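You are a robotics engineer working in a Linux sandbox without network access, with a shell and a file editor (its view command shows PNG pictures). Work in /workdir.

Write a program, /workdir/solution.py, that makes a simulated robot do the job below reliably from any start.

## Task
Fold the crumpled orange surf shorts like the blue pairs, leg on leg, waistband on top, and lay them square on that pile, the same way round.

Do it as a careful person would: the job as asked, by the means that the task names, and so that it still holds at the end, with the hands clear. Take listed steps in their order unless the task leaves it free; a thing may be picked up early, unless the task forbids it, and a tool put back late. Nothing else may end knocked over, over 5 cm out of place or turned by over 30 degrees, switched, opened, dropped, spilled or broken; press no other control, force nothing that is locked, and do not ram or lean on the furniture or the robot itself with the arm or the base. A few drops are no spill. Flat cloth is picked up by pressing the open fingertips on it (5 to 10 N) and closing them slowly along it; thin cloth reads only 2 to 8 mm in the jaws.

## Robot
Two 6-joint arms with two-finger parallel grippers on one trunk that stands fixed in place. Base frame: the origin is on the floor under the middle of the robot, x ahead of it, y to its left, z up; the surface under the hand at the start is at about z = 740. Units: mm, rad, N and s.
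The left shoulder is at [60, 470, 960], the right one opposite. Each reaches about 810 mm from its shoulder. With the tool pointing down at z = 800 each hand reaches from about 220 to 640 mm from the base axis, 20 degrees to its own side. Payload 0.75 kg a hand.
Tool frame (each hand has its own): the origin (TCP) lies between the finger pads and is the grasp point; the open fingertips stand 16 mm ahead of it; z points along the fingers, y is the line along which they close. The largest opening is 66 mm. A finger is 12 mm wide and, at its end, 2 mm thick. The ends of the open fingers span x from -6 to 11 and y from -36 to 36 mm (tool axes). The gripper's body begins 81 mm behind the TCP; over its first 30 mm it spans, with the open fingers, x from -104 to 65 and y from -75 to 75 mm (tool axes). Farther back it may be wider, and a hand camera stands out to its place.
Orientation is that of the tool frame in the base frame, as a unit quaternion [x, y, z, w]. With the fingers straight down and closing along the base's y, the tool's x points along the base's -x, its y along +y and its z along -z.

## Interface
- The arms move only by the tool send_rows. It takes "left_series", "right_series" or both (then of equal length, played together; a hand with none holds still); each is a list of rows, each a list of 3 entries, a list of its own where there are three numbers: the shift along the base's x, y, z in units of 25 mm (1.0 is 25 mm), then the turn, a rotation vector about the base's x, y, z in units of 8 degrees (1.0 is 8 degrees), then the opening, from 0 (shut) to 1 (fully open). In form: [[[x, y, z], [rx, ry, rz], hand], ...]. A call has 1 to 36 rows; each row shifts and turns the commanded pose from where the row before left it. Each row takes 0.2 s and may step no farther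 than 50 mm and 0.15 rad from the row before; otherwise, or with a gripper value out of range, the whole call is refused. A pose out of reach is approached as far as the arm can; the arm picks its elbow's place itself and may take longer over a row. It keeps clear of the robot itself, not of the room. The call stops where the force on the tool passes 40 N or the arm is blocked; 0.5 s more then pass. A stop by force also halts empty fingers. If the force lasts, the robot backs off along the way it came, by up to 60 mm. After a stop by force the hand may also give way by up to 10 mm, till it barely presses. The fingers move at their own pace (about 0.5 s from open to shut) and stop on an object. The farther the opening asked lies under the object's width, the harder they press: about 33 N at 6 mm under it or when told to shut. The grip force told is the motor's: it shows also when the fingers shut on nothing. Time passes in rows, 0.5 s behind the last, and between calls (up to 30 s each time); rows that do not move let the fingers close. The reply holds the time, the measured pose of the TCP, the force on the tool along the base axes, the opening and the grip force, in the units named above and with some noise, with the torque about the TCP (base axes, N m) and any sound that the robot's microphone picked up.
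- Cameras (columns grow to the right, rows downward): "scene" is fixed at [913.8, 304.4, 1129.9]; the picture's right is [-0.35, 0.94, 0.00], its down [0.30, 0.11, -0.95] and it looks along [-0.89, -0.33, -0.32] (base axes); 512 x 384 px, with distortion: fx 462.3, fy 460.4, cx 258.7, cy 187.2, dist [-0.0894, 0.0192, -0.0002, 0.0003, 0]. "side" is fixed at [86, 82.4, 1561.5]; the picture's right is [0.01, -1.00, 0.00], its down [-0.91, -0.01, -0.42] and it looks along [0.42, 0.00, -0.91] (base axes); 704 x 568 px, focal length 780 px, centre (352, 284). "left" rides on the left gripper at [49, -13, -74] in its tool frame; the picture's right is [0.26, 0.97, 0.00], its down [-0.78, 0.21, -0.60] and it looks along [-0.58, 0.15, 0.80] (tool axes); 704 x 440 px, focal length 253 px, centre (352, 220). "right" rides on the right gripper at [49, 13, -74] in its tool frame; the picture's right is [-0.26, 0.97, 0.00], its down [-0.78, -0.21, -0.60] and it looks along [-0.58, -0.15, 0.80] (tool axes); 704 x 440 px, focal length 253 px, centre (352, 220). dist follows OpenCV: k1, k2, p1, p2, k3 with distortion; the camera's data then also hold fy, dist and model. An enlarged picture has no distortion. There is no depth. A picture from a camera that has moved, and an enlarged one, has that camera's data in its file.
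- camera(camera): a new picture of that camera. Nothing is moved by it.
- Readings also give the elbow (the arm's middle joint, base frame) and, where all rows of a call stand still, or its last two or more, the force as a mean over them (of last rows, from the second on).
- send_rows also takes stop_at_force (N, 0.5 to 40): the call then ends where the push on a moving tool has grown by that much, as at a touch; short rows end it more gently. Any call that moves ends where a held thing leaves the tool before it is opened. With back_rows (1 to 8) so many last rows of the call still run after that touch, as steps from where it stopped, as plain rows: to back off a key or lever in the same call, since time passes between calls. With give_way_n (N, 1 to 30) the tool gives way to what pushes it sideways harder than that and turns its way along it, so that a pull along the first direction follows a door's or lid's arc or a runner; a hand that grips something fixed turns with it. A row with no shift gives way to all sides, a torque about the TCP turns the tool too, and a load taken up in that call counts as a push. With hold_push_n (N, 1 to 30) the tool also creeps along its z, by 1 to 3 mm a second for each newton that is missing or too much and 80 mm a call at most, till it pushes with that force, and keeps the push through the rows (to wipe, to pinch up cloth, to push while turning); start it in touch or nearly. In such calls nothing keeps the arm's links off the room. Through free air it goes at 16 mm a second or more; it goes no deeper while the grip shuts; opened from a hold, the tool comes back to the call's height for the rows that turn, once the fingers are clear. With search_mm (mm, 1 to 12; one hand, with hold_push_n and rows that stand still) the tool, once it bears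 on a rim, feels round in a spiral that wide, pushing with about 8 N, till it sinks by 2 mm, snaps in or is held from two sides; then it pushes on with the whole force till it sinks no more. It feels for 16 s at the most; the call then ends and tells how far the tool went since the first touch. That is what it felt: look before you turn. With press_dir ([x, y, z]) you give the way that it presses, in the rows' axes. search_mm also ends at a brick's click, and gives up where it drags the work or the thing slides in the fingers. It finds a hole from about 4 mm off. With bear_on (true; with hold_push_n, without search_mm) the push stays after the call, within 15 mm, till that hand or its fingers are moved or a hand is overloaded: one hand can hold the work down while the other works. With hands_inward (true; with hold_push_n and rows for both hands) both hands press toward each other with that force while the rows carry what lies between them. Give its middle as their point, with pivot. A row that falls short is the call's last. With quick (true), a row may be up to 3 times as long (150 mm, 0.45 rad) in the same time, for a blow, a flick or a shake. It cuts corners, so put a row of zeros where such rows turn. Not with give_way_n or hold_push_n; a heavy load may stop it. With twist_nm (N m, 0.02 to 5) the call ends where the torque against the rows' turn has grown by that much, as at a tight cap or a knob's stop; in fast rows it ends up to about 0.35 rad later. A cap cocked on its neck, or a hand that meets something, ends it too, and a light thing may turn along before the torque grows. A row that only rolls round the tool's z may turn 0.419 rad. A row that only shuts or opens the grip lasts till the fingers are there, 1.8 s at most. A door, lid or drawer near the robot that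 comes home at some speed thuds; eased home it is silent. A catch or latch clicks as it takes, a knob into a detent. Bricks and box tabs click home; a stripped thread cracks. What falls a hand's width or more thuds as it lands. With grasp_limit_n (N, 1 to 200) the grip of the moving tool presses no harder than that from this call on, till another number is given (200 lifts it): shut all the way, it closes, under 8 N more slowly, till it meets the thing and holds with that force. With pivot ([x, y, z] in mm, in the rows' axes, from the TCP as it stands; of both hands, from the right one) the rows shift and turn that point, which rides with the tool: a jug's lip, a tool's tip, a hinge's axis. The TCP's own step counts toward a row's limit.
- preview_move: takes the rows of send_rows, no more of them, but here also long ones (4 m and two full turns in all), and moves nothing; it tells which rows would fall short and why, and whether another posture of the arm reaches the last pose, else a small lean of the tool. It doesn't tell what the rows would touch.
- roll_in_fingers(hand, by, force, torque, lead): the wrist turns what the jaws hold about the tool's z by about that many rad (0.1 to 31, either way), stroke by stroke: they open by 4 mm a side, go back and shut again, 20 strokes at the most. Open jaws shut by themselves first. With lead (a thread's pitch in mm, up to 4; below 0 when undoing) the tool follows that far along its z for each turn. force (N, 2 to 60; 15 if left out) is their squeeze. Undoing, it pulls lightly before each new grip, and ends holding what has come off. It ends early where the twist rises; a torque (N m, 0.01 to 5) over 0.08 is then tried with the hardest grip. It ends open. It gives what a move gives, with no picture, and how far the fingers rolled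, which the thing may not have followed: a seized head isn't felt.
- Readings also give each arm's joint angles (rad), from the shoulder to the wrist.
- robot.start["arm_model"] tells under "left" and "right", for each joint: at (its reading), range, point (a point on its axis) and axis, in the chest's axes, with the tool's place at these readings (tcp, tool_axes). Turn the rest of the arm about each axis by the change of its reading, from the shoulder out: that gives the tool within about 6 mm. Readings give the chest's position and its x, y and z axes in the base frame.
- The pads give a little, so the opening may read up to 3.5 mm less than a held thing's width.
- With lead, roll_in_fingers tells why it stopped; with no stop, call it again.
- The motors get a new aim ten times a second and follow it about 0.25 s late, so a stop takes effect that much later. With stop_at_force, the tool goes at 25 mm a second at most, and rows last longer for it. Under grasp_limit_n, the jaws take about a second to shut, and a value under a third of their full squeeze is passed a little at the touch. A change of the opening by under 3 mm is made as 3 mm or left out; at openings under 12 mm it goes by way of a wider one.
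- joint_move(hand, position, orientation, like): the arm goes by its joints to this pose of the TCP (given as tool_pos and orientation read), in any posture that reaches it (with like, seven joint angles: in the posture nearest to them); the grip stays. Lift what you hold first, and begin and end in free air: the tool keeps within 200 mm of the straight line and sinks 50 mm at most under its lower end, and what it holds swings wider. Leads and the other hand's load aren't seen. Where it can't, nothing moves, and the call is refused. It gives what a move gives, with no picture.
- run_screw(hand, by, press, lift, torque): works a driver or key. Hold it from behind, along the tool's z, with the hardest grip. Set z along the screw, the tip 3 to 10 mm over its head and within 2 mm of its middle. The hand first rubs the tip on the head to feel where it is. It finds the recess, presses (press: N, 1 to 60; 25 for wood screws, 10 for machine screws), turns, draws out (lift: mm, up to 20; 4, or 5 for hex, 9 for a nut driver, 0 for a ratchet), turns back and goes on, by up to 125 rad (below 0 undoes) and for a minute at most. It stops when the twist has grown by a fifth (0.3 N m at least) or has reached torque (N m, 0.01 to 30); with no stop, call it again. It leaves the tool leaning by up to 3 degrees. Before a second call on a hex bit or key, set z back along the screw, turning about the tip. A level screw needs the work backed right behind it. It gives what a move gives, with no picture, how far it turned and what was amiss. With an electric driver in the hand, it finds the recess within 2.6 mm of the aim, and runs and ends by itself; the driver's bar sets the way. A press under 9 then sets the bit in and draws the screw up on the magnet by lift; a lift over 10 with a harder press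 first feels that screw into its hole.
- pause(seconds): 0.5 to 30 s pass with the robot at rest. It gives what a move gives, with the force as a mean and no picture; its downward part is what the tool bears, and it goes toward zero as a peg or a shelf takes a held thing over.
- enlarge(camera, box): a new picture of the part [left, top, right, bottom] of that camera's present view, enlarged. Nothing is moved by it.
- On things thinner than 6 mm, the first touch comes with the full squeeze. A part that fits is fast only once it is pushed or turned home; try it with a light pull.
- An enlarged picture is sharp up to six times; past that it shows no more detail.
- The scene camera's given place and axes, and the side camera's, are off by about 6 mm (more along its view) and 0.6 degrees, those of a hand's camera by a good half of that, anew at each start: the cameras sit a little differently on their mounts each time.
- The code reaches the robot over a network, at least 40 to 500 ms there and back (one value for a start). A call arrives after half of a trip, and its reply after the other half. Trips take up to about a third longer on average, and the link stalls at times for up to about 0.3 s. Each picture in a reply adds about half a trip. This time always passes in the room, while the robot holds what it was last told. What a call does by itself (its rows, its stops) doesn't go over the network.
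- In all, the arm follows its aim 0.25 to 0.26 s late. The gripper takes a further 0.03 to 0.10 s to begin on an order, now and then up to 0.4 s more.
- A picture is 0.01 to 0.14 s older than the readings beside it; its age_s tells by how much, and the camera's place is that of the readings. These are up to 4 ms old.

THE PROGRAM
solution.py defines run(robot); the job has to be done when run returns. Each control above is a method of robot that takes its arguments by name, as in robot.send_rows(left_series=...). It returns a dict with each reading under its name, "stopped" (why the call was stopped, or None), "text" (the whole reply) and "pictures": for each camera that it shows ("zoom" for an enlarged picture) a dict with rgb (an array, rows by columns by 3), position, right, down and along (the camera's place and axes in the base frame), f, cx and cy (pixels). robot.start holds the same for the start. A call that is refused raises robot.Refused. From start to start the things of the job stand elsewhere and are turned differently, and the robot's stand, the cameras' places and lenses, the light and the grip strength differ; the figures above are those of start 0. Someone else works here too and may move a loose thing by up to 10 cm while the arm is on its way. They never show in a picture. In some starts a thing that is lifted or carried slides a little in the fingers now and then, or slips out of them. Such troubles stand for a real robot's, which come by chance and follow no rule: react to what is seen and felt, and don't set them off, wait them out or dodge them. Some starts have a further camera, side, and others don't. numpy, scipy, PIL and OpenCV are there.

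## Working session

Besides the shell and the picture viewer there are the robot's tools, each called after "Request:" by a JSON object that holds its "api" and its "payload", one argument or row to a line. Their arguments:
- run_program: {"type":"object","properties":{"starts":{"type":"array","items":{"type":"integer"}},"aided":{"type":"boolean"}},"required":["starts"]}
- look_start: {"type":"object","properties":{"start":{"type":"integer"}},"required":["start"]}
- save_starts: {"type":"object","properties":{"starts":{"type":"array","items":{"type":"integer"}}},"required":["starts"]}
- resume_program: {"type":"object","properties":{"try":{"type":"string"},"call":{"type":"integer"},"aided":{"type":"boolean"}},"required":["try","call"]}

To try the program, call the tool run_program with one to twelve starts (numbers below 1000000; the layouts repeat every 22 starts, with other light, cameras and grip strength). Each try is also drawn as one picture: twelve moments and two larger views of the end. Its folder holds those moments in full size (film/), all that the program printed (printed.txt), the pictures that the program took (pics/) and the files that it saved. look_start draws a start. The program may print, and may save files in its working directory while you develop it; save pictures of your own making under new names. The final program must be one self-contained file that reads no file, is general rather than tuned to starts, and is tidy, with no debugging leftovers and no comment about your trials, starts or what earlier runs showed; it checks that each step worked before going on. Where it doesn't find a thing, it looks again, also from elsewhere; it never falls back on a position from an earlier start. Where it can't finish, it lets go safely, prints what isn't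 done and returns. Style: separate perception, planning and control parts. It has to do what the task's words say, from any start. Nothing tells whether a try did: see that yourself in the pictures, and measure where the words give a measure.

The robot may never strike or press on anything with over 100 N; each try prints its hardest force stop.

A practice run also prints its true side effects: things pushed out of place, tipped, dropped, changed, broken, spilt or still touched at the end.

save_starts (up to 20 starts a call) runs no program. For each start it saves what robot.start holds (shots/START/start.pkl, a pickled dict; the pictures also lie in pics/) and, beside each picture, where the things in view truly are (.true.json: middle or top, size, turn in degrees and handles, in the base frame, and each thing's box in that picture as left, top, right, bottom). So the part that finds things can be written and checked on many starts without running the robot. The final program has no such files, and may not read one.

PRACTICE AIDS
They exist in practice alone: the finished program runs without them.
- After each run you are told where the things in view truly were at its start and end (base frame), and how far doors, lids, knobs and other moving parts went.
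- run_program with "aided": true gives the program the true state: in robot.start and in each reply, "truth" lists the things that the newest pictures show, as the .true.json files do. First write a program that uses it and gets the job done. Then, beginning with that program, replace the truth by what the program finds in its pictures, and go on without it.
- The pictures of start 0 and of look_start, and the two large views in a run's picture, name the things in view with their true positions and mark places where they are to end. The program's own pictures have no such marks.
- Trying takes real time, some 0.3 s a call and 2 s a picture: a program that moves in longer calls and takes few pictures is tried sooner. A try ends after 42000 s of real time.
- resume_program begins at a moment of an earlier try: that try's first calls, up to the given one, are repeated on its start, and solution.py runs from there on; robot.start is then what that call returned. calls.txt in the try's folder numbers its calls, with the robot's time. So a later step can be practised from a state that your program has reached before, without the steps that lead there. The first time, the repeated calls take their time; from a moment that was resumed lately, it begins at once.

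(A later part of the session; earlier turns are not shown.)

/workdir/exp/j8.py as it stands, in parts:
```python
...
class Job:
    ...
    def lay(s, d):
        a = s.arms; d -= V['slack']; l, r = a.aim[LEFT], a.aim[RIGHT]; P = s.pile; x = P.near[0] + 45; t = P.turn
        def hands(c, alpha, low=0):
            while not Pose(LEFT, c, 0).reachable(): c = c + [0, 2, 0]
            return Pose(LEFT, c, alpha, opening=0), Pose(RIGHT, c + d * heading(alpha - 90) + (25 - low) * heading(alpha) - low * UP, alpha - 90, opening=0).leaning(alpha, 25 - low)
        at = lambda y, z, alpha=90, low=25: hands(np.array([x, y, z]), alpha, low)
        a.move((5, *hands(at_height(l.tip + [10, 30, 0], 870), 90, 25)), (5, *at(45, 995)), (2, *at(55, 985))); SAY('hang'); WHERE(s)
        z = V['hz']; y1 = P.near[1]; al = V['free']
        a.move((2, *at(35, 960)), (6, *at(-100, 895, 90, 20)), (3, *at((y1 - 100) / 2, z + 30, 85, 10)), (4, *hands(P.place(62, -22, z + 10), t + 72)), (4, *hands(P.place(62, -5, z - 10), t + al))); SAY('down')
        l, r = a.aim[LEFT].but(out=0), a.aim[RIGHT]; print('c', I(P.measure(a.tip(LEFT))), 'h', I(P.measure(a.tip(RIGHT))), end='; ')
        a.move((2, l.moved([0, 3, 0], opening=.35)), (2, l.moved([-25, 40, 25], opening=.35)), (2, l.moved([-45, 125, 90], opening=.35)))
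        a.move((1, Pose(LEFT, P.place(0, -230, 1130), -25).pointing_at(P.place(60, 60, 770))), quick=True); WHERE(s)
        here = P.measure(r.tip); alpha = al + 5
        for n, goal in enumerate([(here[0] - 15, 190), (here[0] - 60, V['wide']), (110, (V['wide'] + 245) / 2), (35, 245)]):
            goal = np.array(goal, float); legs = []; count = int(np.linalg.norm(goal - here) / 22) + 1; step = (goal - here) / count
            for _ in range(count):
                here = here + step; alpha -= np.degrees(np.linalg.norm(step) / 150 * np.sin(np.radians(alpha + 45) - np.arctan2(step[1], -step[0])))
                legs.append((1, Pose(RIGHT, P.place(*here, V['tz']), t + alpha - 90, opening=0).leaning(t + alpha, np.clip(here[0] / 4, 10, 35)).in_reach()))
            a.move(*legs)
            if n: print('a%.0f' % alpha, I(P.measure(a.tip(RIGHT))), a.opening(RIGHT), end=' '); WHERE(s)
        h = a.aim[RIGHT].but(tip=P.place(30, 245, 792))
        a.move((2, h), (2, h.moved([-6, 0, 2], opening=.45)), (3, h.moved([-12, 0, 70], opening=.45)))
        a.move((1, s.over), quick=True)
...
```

```bash
cd /workdir && cat src/a_base.py src/c_planning.py src/d_control.py
```

```text
"""Fold the orange surf shorts leg on leg, then across, and lay them on the blue pile.

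1. The left hand takes the middle of the waistband and the right hand both inner hems. Lifted
   so, the shorts fall leg on leg, and they are drawn out flat on the table.
2. Both hands take them across the hips, and lay them on the pile, legs first.
3. The right hand squares what the camera shows to be off the pile's edges.

Lengths are in mm and angles in degrees, in the base frame.
"""
import re
from dataclasses import dataclass, field, replace
from typing import Callable

import cv2
import numpy as np
from scipy.spatial.transform import Rotation

LEFT, RIGHT = "left", "right"
HANDS = (LEFT, RIGHT)
SHOULDER = {LEFT: np.array([60.0, 470, 960]), RIGHT: np.array([60.0, -470, 960])}
TABLE = 740.0
TIP = 16.0  # from the TCP to the fingertips
WRIST = 215.7  # from the wrist to the fingertips
UP = np.array([0.0, 0, 1])


class Failed(Exception):
    """A step did not work; the message says what is not done."""


def heading(angle):
    return np.array([np.cos(np.radians(angle)), np.sin(np.radians(angle)), 0.0])


def axes_at(turn):
    """Ahead and to the left, for a thing that is turned by that much."""
    return np.array([heading(turn), heading(turn + 90)])


def angle_of(vector):
    return float(np.degrees(np.arctan2(vector[1], vector[0])))


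def wrap(angle, centre=0.0):
    return (angle - centre + 180) % 360 - 180 + centre


def at_height(point, z):
    return np.array([point[0], point[1], z], float)


def flat_distance(a, b):
    return float(np.hypot(a[0] - b[0], a[1] - b[1]))


# ------------------------------------------------------------------------------ planning

STRETCH = 586.0  # from the shoulder to the wrist, a little short of the arm's end
FULL_STRETCH = 594.0
LEAST_BEND = 10.0  # of the wrist; when it is straight, the forearm spins


@dataclass(frozen=True)
class Pose:
    """A hand's fingertips. At yaw 0 the fingers close along y. They lean from straight down
    by `out` away from the shoulder and by `across` to the left of that."""

    hand: str
    tip: np.ndarray
    yaw: float
    out: float = 0.0
    across: float = 0.0
    opening: float = 1.0

    @property
    def bearing(self):
        return angle_of(self.tip - SHOULDER[self.hand])

    @property
    def axes(self):
        lean = self.out * heading(self.bearing - 90) + self.across * heading(self.bearing)
        turn = Rotation.from_rotvec(np.radians(lean)) * Rotation.from_rotvec(np.radians(self.yaw * UP))
        return turn.as_matrix() * [-1, 1, -1]

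    def but(self, **changes):
        return replace(self, **changes)

    def moved(self, shift, **changes):
        return replace(self, tip=self.tip + shift, **changes)

    def leaning(self, toward, by):
        out, across, _ = by * heading(toward - self.bearing)
        return self.but(out=out, across=across)

    def pointing_at(self, point):
        way = point - self.tip
        return self.leaning(angle_of(way), np.degrees(np.arctan2(np.hypot(*way[:2]), -way[2])))

    def wrist(self, out):
        """How far out from the shoulder and how far above it the wrist is at that lean."""
        x, y, z = self.tip - SHOULDER[self.hand]
        lean = np.radians(np.hypot(out, self.across))
        per_degree = np.radians(1) * np.sinc(lean / np.pi) * WRIST
        r = np.hypot(np.hypot(x, y) - per_degree * out, per_degree * self.across)
        return r, z + WRIST * np.cos(lean)

    def stretch(self, out):
        """The wrist's distance from the shoulder; low down, the shoulder's stop adds to it."""
        r, z = self.wrist(out)
        return np.maximum(np.hypot(r, z), np.where(z < 60, np.hypot(r - 302.3, z - 46.8) + 296, 0))

    def in_reach(self, limit=STRETCH):
        """This pose, leaning out no more than the arm needs to get there."""
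        if self.stretch(self.out) <= limit:
            return self
        outs = np.arange(self.out, 125, 0.25)
        stretches = self.stretch(outs)
        return self.but(out=outs[np.argmax(stretches <= max(limit, stretches.min() + 2))])

    def reachable(self):
        pose = self.in_reach(FULL_STRETCH)
        r, z = pose.wrist(pose.out)
        forearm = np.degrees(np.arctan2(z, r) - np.arccos(min(np.hypot(r, z) / 606, 1)))
        return pose.stretch(pose.out) <= FULL_STRETCH and forearm + 90 - pose.out >= LEAST_BEND

    def level(self, roll=0.0):
        """This pose with both fingertips at one height, or the right one lower by `roll`. It
        leans along the pads to get there, and the yaw gives way to the reach."""
        off = wrap(2 * (self.yaw - self.bearing)) / 2
        for give in np.linspace(0, off, 12):
            for lean in range(0, 53, 2):
                yaw = self.yaw - give
                way = lean * heading(self.bearing + off - give) + roll * heading(yaw + 90)
                pose = self.but(yaw=yaw).leaning(angle_of(way), np.linalg.norm(way))
                if pose.stretch(pose.out) <= STRETCH:
                    return pose
        return pose

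    def toward(self, other, share):
        names = ("tip", "yaw", "out", "across", "opening")
        return self.but(**{name: (1 - share) * getattr(self, name) + share * getattr(other, name)
                           for name in names})


def pose_from_reading(reading, last):
    """The pose that the hand reads; the yaw's count of turns and the opening are from `last`."""
    axes = Rotation.from_quat(reading[last.hand + "_orientation"]).as_matrix()
    tip = np.array(reading[last.hand + "_tool_pos"]) + TIP * axes[:, 2]
    pose = last.but(tip=tip, yaw=0.0).pointing_at(tip + axes[:, 2])
    x, y, _ = pose.axes.T @ axes[:, 0]
    return pose.but(yaw=wrap(-np.degrees(np.arctan2(y, x)), last.yaw))


def row_between(start, end):
    a, b = start.axes, end.axes
    shift = end.tip - start.tip - TIP * (b[:, 2] - a[:, 2])
    turn = np.degrees(Rotation.from_matrix(b @ a.T).as_rotvec())
    return [(shift / 25).tolist(), (turn / 8).tolist(), float(np.clip(end.opening, 0, 1))]


def steps_between(starts, ends, count, pace):
    """At least `count` steps for each hand, none longer than `pace` plain rows."""
    while True:
        steps = {hand: [] for hand in starts}
        longest = 0.0
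        for hand, last in starts.items():
            limit = max(STRETCH, last.stretch(last.out), ends[hand].stretch(ends[hand].out)) + 0.01
            for i in range(1, count + 1):
                pose = starts[hand].toward(ends[hand], i / count).in_reach(limit)
                row = row_between(last, pose)
                longest = max(longest, np.linalg.norm(row[0]) / 1.98, np.linalg.norm(row[1]) / 1.06)
                steps[hand].append((pose, row))
                last = pose
        if longest <= pace:
            return steps
        count = max(count + 1, int(count * longest / pace))


@dataclass
class Grasp:
    """Where the fingers start to close, the way in to there, and how the hand shifts as they
    close. `correct` makes a better grasp from a close view, or None if it shows no cloth."""

    pose: Pose
    way_in: np.ndarray
    rake: np.ndarray = field(default_factory=lambda: np.zeros(3))
    correct: Callable = None

    def hover(self, height):
        return self.pose.moved(-self.way_in / abs(self.way_in[2]) * height).in_reach()

    def closing(self, share, rise=0.0):
        return self.pose.moved(self.rake * share + rise * UP, opening=self.pose.opening * (1 - share))


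def slanted(pose):
    """A way in along the fingers and a little sideways, which keeps the cloth in view."""
    return pose.axes[:, 2] + 0.3 * pose.axes[:, 0] - 0.3 * UP


def both_hands(middle, across, distance, left, right, tilt=0.0):
    """The two hands `distance` apart; `across` is the heading from the right to the left one."""
    half = distance / 2 * (heading(across) * np.cos(np.radians(tilt)) + UP * np.sin(np.radians(tilt)))
    return left.but(tip=middle + half, opening=0), right.but(tip=middle - half, opening=0)


# ------------------------------------------------------------------------------- control


class Arms:
    """Moves the hands through poses and keeps track of where they are commanded to be."""

    def __init__(self, robot):
        self.robot = robot
        self.reading = robot.start
        self.aim = {hand: pose_from_reading(robot.start, Pose(hand, UP, 0.0)) for hand in HANDS}
        self.mount = {hand: np.zeros(3) for hand in HANDS}
        self.table_edge = -np.inf

    def opening(self, hand):
        return self.reading[hand + "_opening"]

    def tip(self, hand):
        return pose_from_reading(self.reading, self.aim[hand]).tip

    def picture(self, hand):
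        return self.robot.camera(camera=hand)["pictures"][hand]

    def look(self, hand, turn=np.eye(3)):
        return View(self.picture(hand), self.mount[hand], turn, self.table_edge)

    def move(self, *legs, quick=False):
        """Each leg is a least number of rows and the poses at its end. False if it was stopped."""
        legs = list(legs)
        for _ in range(len(legs) + 2):
            steps, owners = self._plan(legs, 2 if quick else 1)
            ended = self._play(steps, quick)
            if ended is None:
                return True
            stop = self.reading["stopped"]
            if stop and "left the tool" not in stop:
                return False
            legs = legs[owners[ended] + (not stop):]
            if not legs:
                return True
        return False

    def _plan(self, legs, pace):
        now = {pose.hand: self.aim[pose.hand] for leg in legs for pose in leg[1:]}
        steps, owners = {hand: [] for hand in now}, []
        for number, (count, *poses) in enumerate(legs):
            ends = {**now, **{pose.hand: pose.in_reach(FULL_STRETCH) for pose in poses}}
            for hand, more in steps_between(now, ends, count, pace).items():
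                steps[hand] += more
            owners += [number] * len(more)
            now = {hand: steps[hand][-1][0] for hand in now}
        return steps, owners

    def _play(self, steps, quick):
        """Sends the steps; returns the one at which the robot ended early, or None."""
        for first in range(0, len(next(iter(steps.values()))), 36):
            part = {hand: some[first:first + 36] for hand, some in steps.items()}
            series = {hand + "_series": [row for _, row in some] for hand, some in part.items()}
            self.reading = self.robot.send_rows(quick=quick, **series)
            notes = [str(note) for name, note in self.reading.items()
                     if note and (name == "stopped" or "out of reach" in name)]
            if notes:
                number = re.search(r"row (\d+)", " ".join(notes))
                row = min([int(number.group(1)) if number else 1] + [len(s) for s in part.values()]) - 1
                for hand, some in part.items():
                    self.aim[hand] = pose_from_reading(self.reading, some[row][0])
                return first + row
            self.aim.update({hand: some[-1][0] for hand, some in part.items()})
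        return None

    def lowest(self, hand):
        """The height of the lower fingertip, as read."""
        pose = pose_from_reading(self.reading, self.aim[hand])
        return pose.tip[2] - self.opening(hand) / 2 * abs(pose.axes[2, 1])

    def feel_table(self, pose):
        """Steps down from the pose till the hand stays behind; the height that it reads there."""
        self.move((3, pose))
        heights = [self.lowest(pose.hand)]
        for step in range(1, 10):
            self.move((1, pose.moved(-7 * step * UP)))
            heights.append(self.lowest(pose.hand))
            if heights[-2] - heights[-1] < 3 and heights[-1] < TABLE + 20:
                NOTE['touch'] = heights
                return (heights[-2] + heights[-1]) / 2
        return None

    def creep(self, poses, lag=np.zeros(3)):
        """Through the poses and exactly to the last; returns how far the aim has to lead."""
        for pose in poses[:-1]:
            self.move((2, pose.moved(lag)))
            lag = lag + np.clip(pose.tip - self.tip(pose.hand), -7, 7)
        for _ in range(8):
            self.move((2, poses[-1].moved(lag)))
            error = poses[-1].tip - self.tip(poses[-1].hand)
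            off = np.abs(error) > [2.2, 3, 1.6]
            if not off.any():
                break
            lag = lag + off * np.sign(error) * np.clip(np.abs(error), 3, 8)
        return lag

    def home_in(self, hand, mark, guess, turn, height=130):
        """Goes over a landmark and looks, until it is seen where it was expected."""
        for _ in range(5):
            self.move((1, Pose(hand, at_height(guess, mark.z + height) + [25, 0, 0], 0)), quick=True)
            seen = mark.close_up(self.look(hand), guess, turn)
            if seen is None or flat_distance(seen, guess) < 20:
                return seen
            guess = seen
        return None

    def close_in(self, grasps, heights=(95, 42)):
        """Comes down to the grasps in stages and corrects them by what the hands' cameras see."""
        safe = [g.hover(heights[0] + 50) for g in grasps]
        self.move((1, *safe), (1, *[g.hover(heights[0]) for g in grasps]), quick=True)
        stage = 0
        for _ in range(5):
            better = [g.correct(self.look(g.pose.hand)) for g in grasps]
            if any(g is None for g in better):
                return None
            change = max(flat_distance(a.pose.tip, b.pose.tip) for a, b in zip(grasps, better))
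            grasps = better
            if stage == 1 and change < 12:
                return grasps
            stage = 0 if change > 50 else 1
            self.move((1, *[g.hover(heights[stage] + 45) for g in grasps]),
                      (2, *[g.hover(heights[stage]) for g in grasps]))
        return None

    def pinch(self, grasps):
        """From a hover: down, and slowly shut. What the arms trail by is made up for."""
        grasps = [replace(g, pose=g.pose.moved(np.clip(
            self.aim[g.pose.hand].tip - self.tip(g.pose.hand), -8, 8) * [1, 1, 0])) for g in grasps]
        shutting = [(min(1, i / 6), 2 * (i % 2)) for i in range(1, 10)] + [(1, 5)]
        return self.move((2, *[g.hover(12) for g in grasps]), (2, *[g.pose for g in grasps]),
                         *[(1, *[g.closing(*stage) for g in grasps]) for stage in shutting])
```

```bash
cd /workdir && cat src/b_perception.py exp/dbg.py; cat mk2.py dry4.py pk.py pm.py
```

```text
# ---------------------------------------------------------------------------- perception

# The open fingertips in the left camera's picture (the right one's is its mirror image): the
# corner's usual pixel, its depth, the outline around it and a pixel that closes the outline.
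FINGERTIPS = (
    ((270, 146), 92.7, [(-28, 3), (0, 0), (-1, 24), (-14, 46)], (-70, 70)),
    ((436, 187), 103.0, [(28, 20), (0, 0), (-11, 20), (-7, 42)], (60, 90)),
)


class View:
    """A hand camera's picture. shift and turn put right where the camera is said to be; what
    shows nearer to the robot than x = edge is not on the table."""

    def __init__(self, picture, shift=np.zeros(3), turn=np.eye(3), edge=-np.inf):
        axes = np.array([picture[name] for name in ("right", "down", "along")], float)
        self.rgb = np.asarray(picture["rgb"])
        self.position = np.array(picture["position"]) + shift @ axes
        self.axes = axes @ turn.T
        self.edge = edge
        self.focal = picture["f"]
        self.centre = np.array([picture["cx"], picture["cy"]]) - 0.5

    def pixels(self, points):
        local = (np.asarray(points) - self.position) @ self.axes.T
        return self.centre + self.focal * local[..., :2] / np.maximum(local[..., 2:], 1)

    def points(self, pixels, z):
        """Where the rays through these pixels meet the level z."""
        rays = np.c_[(pixels - self.centre) / self.focal, np.ones(len(pixels))] @ self.axes
        return self.position + rays * (z - self.position[2]) / np.minimum(rays[:, 2:], -0.05)

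    def patches(self, colour, z):
        """Labels the patches of that colour on the table; the floor tiles are orange too."""
        mask = cv2.morphologyEx(colour(self.rgb).astype(np.uint8), cv2.MORPH_OPEN, np.ones((3, 3)))
        v, u = np.nonzero(mask)
        mask[v, u] = self.points(np.c_[u, v], z)[:, 0] > self.edge
        return cv2.connectedComponents(mask, connectivity=4)[1]

    def turn_onto(self, seen, true):
        """The turn of the camera that brings the points as seen onto their true places."""
        rays = [np.asarray(points) - self.position for points in (true, seen)]
        rays = [ray / np.linalg.norm(ray, axis=1, keepdims=True) for ray in rays]
        return Rotation.align_vectors(*rays)[0].as_matrix()


def mount_shift(hand, pictures):
    """How far a hand's camera sits off its mount, in its own axes, told by the fingertips."""
    light = np.log(np.max([np.asarray(p["rgb"]).max(axis=2) for p in pictures], axis=0) + 25.0)
    light = light.astype(np.float32)[:, ::1 if hand == LEFT else -1]
    focal, centre = pictures[0]["f"], np.array([pictures[0]["cx"], pictures[0]["cy"]])
    rows, sides = [], []
    for (u, v), depth, line, closing in FINGERTIPS:
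        inside, band = np.zeros((2, 121, 121), np.uint8)
        cv2.fillPoly(inside, [np.array(line + [closing]) + 60], 1)
        cv2.polylines(band, [np.array(line) + 60], False, 1, 6)
        bright, dark = band * (1 - inside), band * inside
        kernel = (bright / bright.sum() - dark / dark.sum()).astype(np.float32)
        score = cv2.matchTemplate(light[v - 88:v + 89, u - 88:u + 89].copy(), kernel, cv2.TM_CCORR)
        offset = np.array(np.unravel_index(score.argmax(), score.shape))[::-1] - 28
        slope = ((u, v) + offset - centre) / focal
        rows += [[1, 0, -slope[0]], [0, 1, -slope[1]]]
        sides += list(-offset * depth / focal)
    shift = np.linalg.lstsq(np.array(rows), np.array(sides), rcond=None)[0]
    return shift * [1 if hand == LEFT else -1, 1, 1]


def channels(rgb):
    return np.moveaxis(cv2.GaussianBlur(rgb, (3, 3), 0).astype(np.float32) + 1, 2, 0)


def orange(rgb):
    """Pixels much redder than the wood; sunlit cloth, whose red is clipped, looks paler."""
    red, green, blue = channels(rgb)
    ratio = green / red
    wood = ratio[(ratio > 0.62) & (ratio < 0.95) & (red > 80) & (blue < 0.9 * green)]
    limit = 0.77 * (np.median(wood) if wood.size > 1000 else 0.75)
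    return (ratio < limit + 0.1 * np.clip((red - 240) / 15, 0, 1)) & (red > 75)


def blue(rgb):
    red, green, blue_ = channels(rgb)
    return (blue_ > 1.45 * red) & (blue_ > 1.15 * green) & (blue_ > 45)


def outline(view, colour, around, radius):
    """The outline, at the height of `around`, of the patch of that colour that lies there."""
    labels = view.patches(colour, around[2])
    grid = np.mgrid[-1:1:41j, -1:1:41j, 0:0:1j].reshape(3, -1).T
    u, v = view.pixels(around + radius * grid[np.linalg.norm(grid, axis=1) < 1]).astype(int).T
    within = (u >= 0) & (u < labels.shape[1]) & (v >= 0) & (v < labels.shape[0])
    votes = np.bincount(labels[v[within], u[within]], minlength=2)[1:]
    if votes.max() < 15:
        return None
    patch = (labels == 1 + votes.argmax()).astype(np.uint8)
    rim = max(cv2.findContours(patch, cv2.RETR_EXTERNAL, cv2.CHAIN_APPROX_NONE)[0], key=len)
    return view.points(rim[:, 0].astype(float), around[2])


def rim_near(view, colour, around, radius):
    """The part of that outline within the radius, or None."""
    rim = outline(view, colour, around, radius)
    if rim is None:
        return None
    rim = rim[np.linalg.norm(rim - around, axis=1) < radius]
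    return rim if len(rim) > 15 else None


def corner(rim, first, second):
    """Where the outline's tangents that face these two headings meet."""
    normals = np.array([heading(first)[:2], heading(second)[:2]])
    return at_height(np.linalg.solve(normals, (rim[:, :2] @ normals.T).max(axis=0)), rim[0, 2])


def farthest(rim, angle):
    return rim[np.argmax(rim @ heading(angle))]


def area(rim):
    return cv2.contourArea(rim[:, :2].astype(np.float32))


@dataclass(frozen=True)
class Landmark:
    """A corner of a coloured thing: the headings that its two sides face, and its height."""

    colour: Callable
    faces: tuple
    z: float

    def on(self, rim, turn):
        return corner(rim, self.faces[0] + turn, self.faces[1] + turn)

    def overall(self, view, around, radius, turn):
        rim = outline(view, self.colour, at_height(around, self.z), radius)
        return None if rim is None else self.on(rim, turn)

    def close_up(self, view, guess, turn):
        """The corner near the guess; the search follows it a little way."""
        seen = None
        for radius in (140, 70, 70):
            rim = rim_near(view, self.colour, at_height(guess, self.z), radius)
            if rim is not None:
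                guess = seen = self.on(rim, turn)
        return seen


WAIST_TIP = Landmark(orange, (60, 120), 761)
HEM_TIPS = Landmark(orange, (160, 210), 751)
PILE_NEAR = Landmark(blue, (90, 180), 764)
PILE_FAR = Landmark(blue, (0, 90), 770)


@dataclass(frozen=True)
class Heap:
    """The crumpled shorts: the waistband points to the left and the hems to the robot."""

    waist: np.ndarray
    hems: np.ndarray

    @property
    def turn(self):
        return angle_of(self.waist - self.hems) - 53


def find_heap(view, around):
    rims = [outline(view, orange, at_height(around, mark.z), 200) for mark in (WAIST_TIP, HEM_TIPS)]
    if any(rim is None for rim in rims) or not 30e3 < area(rims[0]) < 110e3:
        return None
    turn = 0.0
    for _ in range(4):
        heap = Heap(WAIST_TIP.on(rims[0], turn), HEM_TIPS.on(rims[1], turn))
        turn = heap.turn
    return heap


# The corner where the waistband is doubled over, seen from above in the heap's own axes: the
# fold, the tip and the band's upper edge; and some points around it that have to be cloth.
BAND_CORNER = np.array([(-22, -30), (-11, -15), (0, 0), (8, -2), (18, -9), (27, -23)], float)
BAND_CLOTH = np.array([(0, -5), (0, -15), (12, -15), (-8, -17), (-28, 5), (-15, 5)], float)
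BAND_HEIGHT = 33.0


def find_band_corner(view, guess, turn, reach):
    """Fits that corner to the picture's edges, within reach of the guess and at its height."""
    margin, count = 80, 4 * reach + 1  # in cells of half a millimetre
    steps = np.arange(-2 * reach - margin, 2 * reach + margin + 1) / 2
    places = guess + np.stack(np.meshgrid(steps, steps, indexing="ij"), -1) @ axes_at(turn)
    plan = cv2.remap(view.rgb, view.pixels(places).astype(np.float32), None, cv2.INTER_LINEAR,
                     borderMode=cv2.BORDER_REPLICATE)
    light = cv2.GaussianBlur(np.log(plan + 20.0), (0, 0), 1.2)
    slope = np.stack(np.gradient(light, axis=(0, 1)), -1)

    def mean_at(values, points):
        cells = np.round(2 * points + margin).astype(int)
        return np.mean([values[i:i + count, j:j + count] for i, j in cells], axis=0)

    score = 0.0
    for a, b in zip(BAND_CORNER, BAND_CORNER[1:]):
        normal = np.array([a[1] - b[1], b[0] - a[0]]) / flat_distance(a, b)
        contrast = np.minimum(np.linalg.norm(slope @ normal, axis=2), 0.08)
        score += flat_distance(a, b) * mean_at(contrast, np.linspace(a, b, 15))
    score *= mean_at(orange(plan), BAND_CLOTH) ** 2
    i, j = np.unravel_index(score.argmax(), score.shape)
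    return places[i + margin, j + margin] if score.max() > 3 else None


@dataclass(frozen=True)
class Pile:
    """The pile by the two ends of its left edge, the leg-on-leg fold."""

    near: np.ndarray
    far: np.ndarray

    @property
    def turn(self):
        return angle_of(self.far - self.near)

    @property
    def length(self):
        return flat_distance(self.near, self.far)

    def place(self, along, across, z):
        """The point that far along the left edge and that far to the right of it."""
        return at_height(self.near + along * heading(self.turn) + across * heading(self.turn - 90), z)

    def measure(self, points):
        return (points - self.near) @ np.array([heading(self.turn), heading(self.turn - 90)]).T


def find_pile(view, around):
    rims = [outline(view, blue, at_height(around, mark.z), 220) for mark in (PILE_NEAR, PILE_FAR)]
    if any(rim is None for rim in rims) or area(rims[0]) < 35e3:
        return None
    turn = 0.0
    for _ in range(4):
        pile = Pile(PILE_NEAR.on(rims[0], turn), PILE_FAR.on(rims[1], turn))
        turn = pile.turn
    return pile

import json, time
np.set_printoptions(suppress=True, precision=0, linewidth=200)
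NOTE = {}; V = {}; DBG = {}
I = lambda v: ' '.join('%.0f' % x for x in np.ravel(v))
class SPY:
    def __init__(s, robot):
        s.r = robot; s.start = robot.start; s.Refused = robot.Refused; s.f = open('log.jsonl', 'w'); s.tr = s.blue = None; s.n = 0; s.arms = None; DBG['spy'] = s; s.log('start', robot.start)
    def log(s, tag, r):
        for t in r.get('truth', []):
            if t['name'].startswith('orange'): s.tr = t
            if 'blue' in t['name'] and t['centre'][2] > 758:
                if s.blue and flat_distance(s.blue['centre'], t['centre']) + abs(s.blue['yaw'] - t['yaw']) > 3: print('PILE MOVED', s.n, I(np.subtract(t['centre'], s.blue['centre'])[:2]), end='; ')
                s.blue = t
        d = {k: v for k, v in r.items() if k not in ('pictures', 'text', 'arm_model')}; d['tag'] = tag; d['call'] = s.n; s.n += 1
        if s.arms: d['aim'] = {h: [*p.tip, p.yaw, p.out, p.across, p.opening] for h, p in s.arms.aim.items()}
        s.f.write(json.dumps(d, default=lambda o: o.tolist()) + '\n'); s.f.flush(); return r
    def send_rows(s, **k):
        r = s.r.send_rows(**k); odd = [f'{a[:24]} {str(b)[:75]}' for a, b in r.items() if a.startswith('stopped in') or 'out of reach' in a]
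        if odd: print(f'!{s.n} t={r["time"]}', *odd, end='; ')
        s.pending = r; return r
    def camera(s, camera): return s.log('cam ' + camera, s.r.camera(camera=camera))
    def enlarge(s, **k): return s.log('zoom', s.r.enlarge(**k))
def DEBUG(job):
    spy = DBG['spy']; spy.arms = job.arms; DBG['job'] = job; k = variant(spy); V.update(variant_values(k)); print('variant', k, end='; '); DBG['t0'] = spy.tr
    send = spy.send_rows
    def flush():
        if getattr(spy, 'pending', None): r, spy.pending = spy.pending, None; spy.log('move', r)
    def wrapped(**k): flush(); return send(**k)
    spy.send_rows = wrapped; play = job.arms._play
    def played(*a): r = play(*a); flush(); return r
    job.arms._play = played
def SAY(tag): a = DBG['job'].arms; print(tag, a.reading['time'], [a.opening(h) for h in HANDS], end='; ')
def TRUTH(cam='scene'): DBG['spy'].camera(cam)
def heap_frame(t):
    a = np.array(np.array(t['own_corners'])[:, :2].tolist() + [t['neck'][:2]]) @ [1, 1j]; b = np.array([[492, 92], [467, 214], [479, 158], [531, 136], [446, 265]]) @ [1, 1j]
    r = ((a - a.mean()) * np.conj(b - b.mean())).sum(); r /= abs(r)
    def inv(p): z = (p[0] + 1j * p[1] - a.mean()) / r + b.mean(); return np.array([z.real, z.imag])
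    return inv, np.degrees(np.angle(r))
def true_pile():
    b = DBG['spy'].blue; c = np.array(b['centre'], float); t = b['yaw'] + 90; n = c - 139 * heading(t) + 158.5 * heading(t + 90); return Pile(n, n + 278 * heading(t))
def CHECK_PILE(s, wide):
    if DBG['spy'].blue: p = true_pile(); print('pile err', I((s.pile.near - p.near)[:2]), ',', I((s.pile.far - p.far)[:2]), 'cam %.0f' % np.degrees(Rotation.from_matrix(s.pile_turn).magnitude()), end='; ')
def CHECK_HEAP(s, G):
    if DBG['t0'] and V.get('heap'):
        inv, a = heap_frame(DBG['t0']); print('heap turn err %.0f wide' % (s.heap.turn - a), I(inv(s.heap.waist) - [428.5, 280]), ',', I(inv(s.heap.hems) - [283, 86]), 'close', I(inv(NOTE['waist']) - [428.5, 280]), ',', I(inv(NOTE['hems']) - [283, 86]), 'lean', I([G[1].pose.out, G[1].pose.across]), end='; ')
def GOOD_HALF():
    TRUTH('side' if 'side' in DBG['spy'].start['pictures'] else 'scene'); t = DBG['spy'].tr
    if not t: return True
    c = np.array(t['own_corners']); dO, dW = np.linalg.norm(c[0] - c[1]), np.linalg.norm((c[2] - c[3])[:2]); print('dO %.0f dW %.0f' % (dO, dW), end='; '); return dO < 75 and dW < 75
def CHECK_HALF(s, top, C, H):
    t = DBG['spy'].tr; print('top err %.0f' % (top - t['neck'][1]) if t else '', 'CH', I([C[0], H[0], C[1]]), end='; ')
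def CHECK_PACKET(s, rim):
    t = DBG['spy'].tr; m = s.pile.measure(rim); print('\nseen' if not DBG.get('seen') else 'seen', I([m[:, 0].min(), m[:, 0].max(), m[:, 1].min(), m[:, 1].max()]), end=' ')
    DBG['seen'] = 1
    if t:
        p = true_pile(); print('|', ', '.join(n + ' ' + I(p.measure(np.array(q))) for n, q in zip(['O0', 'O1', 'W2', 'W3', 'N'], t['own_corners'] + [t['neck']])), 'top %.0f' % t['top_z'], 't', s.arms.reading['time'], end='; ')
"""mk2.py job.py starts...: builds solution.py with the experiment wrapper"""
import sys,pickle,glob
src=''.join(open(f).read() for f in sorted(glob.glob('src/[a-d]_*.py'))+sys.argv[1].split(',')+['exp/dbg.py'])
keys=[pickle.load(open(f'shots/{i}/start.pkl','rb')) for i in sys.argv[2:]]
src+=f"KEYS={[k['left_tool_pos']+k['right_tool_pos']+list(map(float,k['pictures']['scene']['position'])) for k in keys]}\ndef variant(robot): s=robot.start; return int(np.argmin(np.linalg.norm(np.array(KEYS)-(s['left_tool_pos']+s['right_tool_pos']+list(s['pictures']['scene']['position'])),axis=1)))\n"
open('solution.py','w').write(src)
"""dry run of solution.py against a kinematic stub that draws flat outlines"""
import sys,pickle,json,numpy as np,os,importlib.util,cv2,time
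from scipy.spatial.transform import Rotation as Rot
sys.path.insert(0,'/workdir/exp'); import lib2
AX=np.array([[0.2565,0.9666,0.0],[-0.775,0.2062,-0.5974],[-0.5776,0.1525,0.8021]])
HEAP=[(455,264,768),(442,266,765),(415,270,768),(385,222,750),(330,175,745),(355,140,745),(305,135,750),(290,103,752),(300,88,750),(290,72,752),(300,60,750),(385,-10,760),(470,0,750),(572,-22,745),(604,78,742),(500,200,750)]
PILE=[(-139,158),(139,158),(139,-27),(61,-60),(61,-158),(-139,-110)]
class Stub:
    class Refused(Exception): pass
    def __init__(s,i):
        s.start=pickle.load(open(f'/workdir/shots/{i}/start.pkl','rb')); T=s.start['truth']=[t for c in ('side','scene','right') for t in json.load(open(f'/workdir/shots/{i}/pics/000_{c}.true.json'))['things']]; s.s=dict(s.start); s.s.pop('arm_model')
        s.t=[t for t in T if t['name'].startswith('orange')][0]; f,a=lib2.heap_frame(s.t); s.cloth=np.array([[*f(x,y),z] for x,y,z in HEAP])
        b=[t for t in T if 'blue' in t['name'] and t['centre'][2]>758] or [dict(name='blue',centre=[436,-410,764],yaw=-89)]; T+=b; s.pile=np.array([[x+b[0]['centre'][0],y+b[0]['centre'][1],768] for x,y in PILE]); s.k=0
        s.fing={h:(np.asarray(s.start['pictures'][h]['rgb']).max(2)<70)&(np.arange(440)[:,None]>135) for h in('left','right')}; s.n=0
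    def send_rows(s,**k):
        s.s=dict(s.s); n=0; s.n+=1; was=s.s['left_opening']
        for h in('left','right'):
            J=[]
            for r in k.get(h+'_series',[]):
                m=3 if k.get('quick') else 1
                assert np.linalg.norm(r[0])*25<=50*m and np.radians(np.linalg.norm(r[1])*8)<=.15*m and 0<=r[2]<=1
                p=np.array(s.s[h+'_tool_pos'])+np.array(r[0])*25; s.s[h+'_tool_pos']=p.tolist(); R=Rot.from_rotvec(np.radians(r[1])*8)*Rot.from_quat(s.s[h+'_orientation'])
                s.s[h+'_orientation']=R.as_quat().tolist(); s.s[h+'_opening']=max(5,r[2]*66); w,j=lib2.joints(h,p,R.as_matrix()); J.append([w,*j])
            n=max(n,len(J)); J=np.array(J)
            if len(J) and (J[:,0].max()>598.5 or np.abs(np.diff(J[:,1],prepend=J[0,1])).max()>(45 if k.get('quick') else 25) or J[:,2].max()>120 or J[:,2].min()<8 or np.abs(J[:,3]).max()>165): print('\n  PLAN',s.n,h,'reach %.0f'%J[:,0].max(),'q4',J[:,1].round(),'q5',J[:,2].min().round(),J[:,2].max().round(),'q6',J[:,3].min().round(),J[:,3].max().round())
        assert n<=36
        if was<6 and s.s["left_opening"]>6:
            s.k+=1; x,y,_=s.s['left_tool_pos']
            if y>50 and s.k==1: y-=60; s.cloth=np.array([(x-28,y,750),(x+160,y,750),(x+240,y-200,750),(x+245,y-440,750),(x-28,y-430,750)]); s.t=dict(s.t,own_corners=[[0,0,0]]*4,neck=[x,y,750])
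            else: s.cloth=s.pile*[1,1,0]+[-15,20,782]; c=s.cloth.tolist(); s.t=dict(s.t,own_corners=[c[4],c[4],c[2],c[2]],neck=c[1])
        s.s['time']=round(s.s['time']+n*.2+.7,1); return s.s
    def enlarge(s,**k): return {}
    def camera(s,camera):
        s.s['time']+=.3
        if camera not in('left','right'): return dict(truth=[s.t])
        R=Rot.from_quat(s.s[camera+'_orientation']).as_matrix(); m=np.array([1,1 if camera=='left' else -1,1]); A=AX*m*np.array([[m[1]],[1],[1]])@R.T; c=np.array(s.s[camera+'_tool_pos'])+R@(np.array([48.8,-12.8,-73.6])*m)
        im=np.full((440,704,3),(165,125,85),np.uint8)
        for V,col in((s.pile,(40,80,170)),(s.cloth,(200,85,40))):
            X=np.concatenate([np.linspace(a,b,30) for a,b in zip(V,np.roll(V,-1,0))]); d=(X-c)@A.T; u=d[:,:2]/np.maximum(d[:,2:],5)*252.9+[351.5,219.5]; cv2.fillPoly(im,[np.round(u).astype(np.int32)],col)
        im[s.fing[camera]]=30
        if os.environ.get('SAVE'): cv2.imwrite(f'dry_{s.n}_{camera}.png',im[:,:,::-1])
        return dict(truth=[s.t],pictures={camera:dict(rgb=im,position=c,right=A[0],down=A[1],along=A[2],f=252.9,cx=352,cy=220)})
sp=importlib.util.spec_from_file_location('sol','/workdir/solution.py'); m=importlib.util.module_from_spec(sp); sys.modules['sol']=m; sp.loader.exec_module(m)
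os.chdir('/workdir/tmp')
m.find_band_corner=lambda v,g,t,r:g
def feel(s,p): s.move((3,p)); s.move((3,p.moved([0,0,-25]))); m.NOTE['touch']=[740]; return 740
m.Arms.feel_table=feel
for i in sys.argv[1:]:
    print('\n== start',i); t=time.process_time(); m.run(Stub(int(i))); print('cpu %.1f'%(time.process_time()-t))
"""pk.py RUN cols starts: the views from over the pile after the lay, rectified"""
import sys
from tools import *
ims=[];labs=[]
for s in sys.argv[3:]:
    s,*sel=s.split(':'); R=f'runs/{sys.argv[1]}_start{s}'
    F=[f for f in sorted(glob.glob(R+'/pics/*right.png')) if json.load(open(f[:-4]+'.json'))['position'][2]>1150 and int(f[-13:-10])>25]
    for f in ([F[int(i)] for i in sel[0].split(',')] if sel else F):
        ims.append(rect(load(f),785,(210,650),(-640,-130),1.3)); labs.append(s+' '+f[-13:-10])
mont(ims,'tmp/a2.png',int(sys.argv[2]),ims[0].shape[1],labs)
"""pm.py RUN starts: when the pile moved"""
import sys,json,numpy as np
from scipy.spatial.transform import Rotation as Rot
def tip(d,h): return np.array(d[h+'_tool_pos'])+16*Rot.from_quat(d[h+'_orientation']).as_matrix()[:,2]
I=lambda v:' '.join('%.0f'%x for x in v)
for s in sys.argv[2:]:
    last=None; pos=''; print(s,end=': ')
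    for l in open(f'runs/{sys.argv[1]}_start{s}/log.jsonl'):
        d=json.loads(l)
        if 'left_tool_pos' in d: pos=f"t{d['time']} R {I(tip(d,'right'))} F {I(d['right_force'])}"
        b=[(*t['centre'][:2],t['yaw']) for t in d.get('truth',[]) if 'blue' in t['name'] and t['centre'][2]>758]
        if b and (last is None or np.abs(np.subtract(b[0],last)).max()>2):
            if last is not None: print(f"[{d['call']} {pos} -> {I(np.subtract(b[0],last))}]",end=' ')
            last=b[0]
    print()
```

View /workdir/start0/pics/000_side.png

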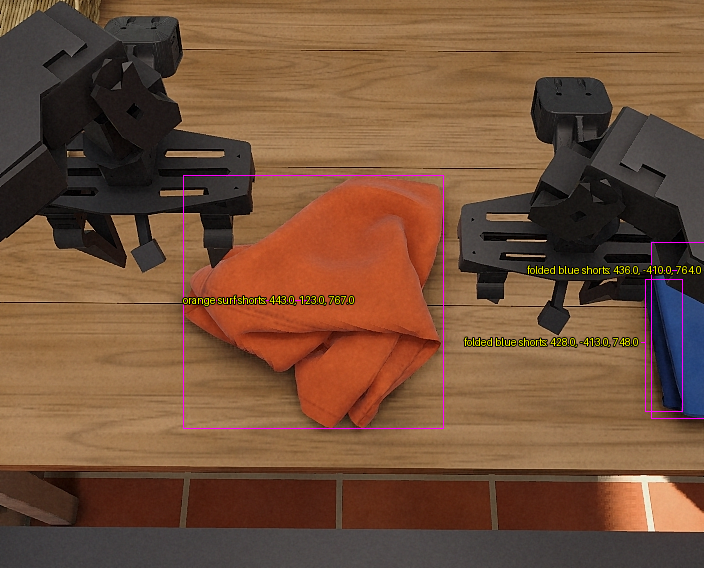

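```bash
cd /workdir && sed -i 's/np.clip(here\[0\] \/ 4, 10, 35)/np.clip((here[0] - 60) \/ 6, 0, 30)/' exp/j8.py && python mk2.py exp/j8.py 0 3 5 6 7 8 10 11 12 15 17 18 && python dry4.py 0 3 5 17 18 2>&1 | grep -E "PLAN|==|Error|error" | cut -c1-220; ls runs | tail -30; cat tools.py
```

```text
== start 0
== start 3
== start 5
== start 17
== start 18
018_start18
018_start3
018_start5
018_start6
018_start7
018_start8
019_start0
019_start10
019_start11
019_start12
019_start15
019_start17
019_start18
019_start3
019_start5
019_start6
019_start7
019_start8
020_start0
020_start10
020_start11
020_start12
020_start15
020_start17
020_start18
020_start3
020_start5
020_start6
020_start7
020_start8
import numpy as np, cv2, json, glob, pickle
from mont import mont
np.set_printoptions(suppress=True,precision=1,linewidth=200)
def load(f):
    p=json.load(open(f[:-4]+'.json'))
    p={k:(np.array(v,float) if isinstance(v,list) else v) for k,v in p.items()}
    p['rgb']=cv2.imread(f)[:,:,::-1].copy(); return p
def proj(p,P):
    d=np.asarray(P,float)-p['position']; z=d@p['along']; z=np.where(z>1,z,np.nan); x=d@p['right']/z; y=d@p['down']/z
    if 'dist' in p:
        k=p['dist']; r=x*x+y*y; s=1+k[0]*r+k[1]*r*r; x,y=x*s,y*s
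    return np.stack([p['cx']+p['f']*x,p['cy']+p.get('fy',p['f'])*y],-1)
def rect(p,z=742,x=(150,950),y=(-750,750),s=1.0,grid=True):
    X,Y=np.meshgrid(np.arange(x[1],x[0],-s),np.arange(y[1],y[0],-s),indexing='ij')
    uv=np.nan_to_num(proj(p,np.stack([X,Y,np.full_like(X,z)],-1)),nan=-10).astype(np.float32)
    im=cv2.remap(p['rgb'],uv[...,0]-.5,uv[...,1]-.5,cv2.INTER_CUBIC)[:,:,::-1].copy()
    if grid: im=drawgrid(im,x,y,s)
    return im
def drawgrid(im,x,y,s):
    for gx in range(int(np.ceil(x[0]/100))*100,x[1],100):
        for gy in range(int(np.ceil(y[0]/100))*100,y[1],100):
            cv2.drawMarker(im,(int((y[1]-gy)/s),int((x[1]-gx)/s)),(255,255,255),cv2.MARKER_CROSS,5)
        cv2.putText(im,str(gx),(2,int((x[1]-gx)/s)+4),0,.4,(255,255,0),1)
    for gy in range(int(np.ceil(y[0]/100))*100,y[1],100): cv2.putText(im,str(gy),(int((y[1]-gy)/s)-12,im.shape[0]-4),0,.4,(255,255,0),1)
    return im
def ray(p,u,v):
    d=p['along']+p['right']*(u-p['cx'])/p['f']+p['down']*(v-p['cy'])/p.get('fy',p['f']); return d/np.linalg.norm(d)
def tri(*obs):
    A=np.zeros((3,3));b=np.zeros(3)
    for p,u,v in obs:
        d=ray(p,u,v); M=np.eye(3)-np.outer(d,d); A+=M; b+=M@p['position']
    x=np.linalg.solve(A,b); return x,[round(float(np.linalg.norm(np.cross(x-p['position'],ray(p,u,v)))),1) for p,u,v in obs]
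```

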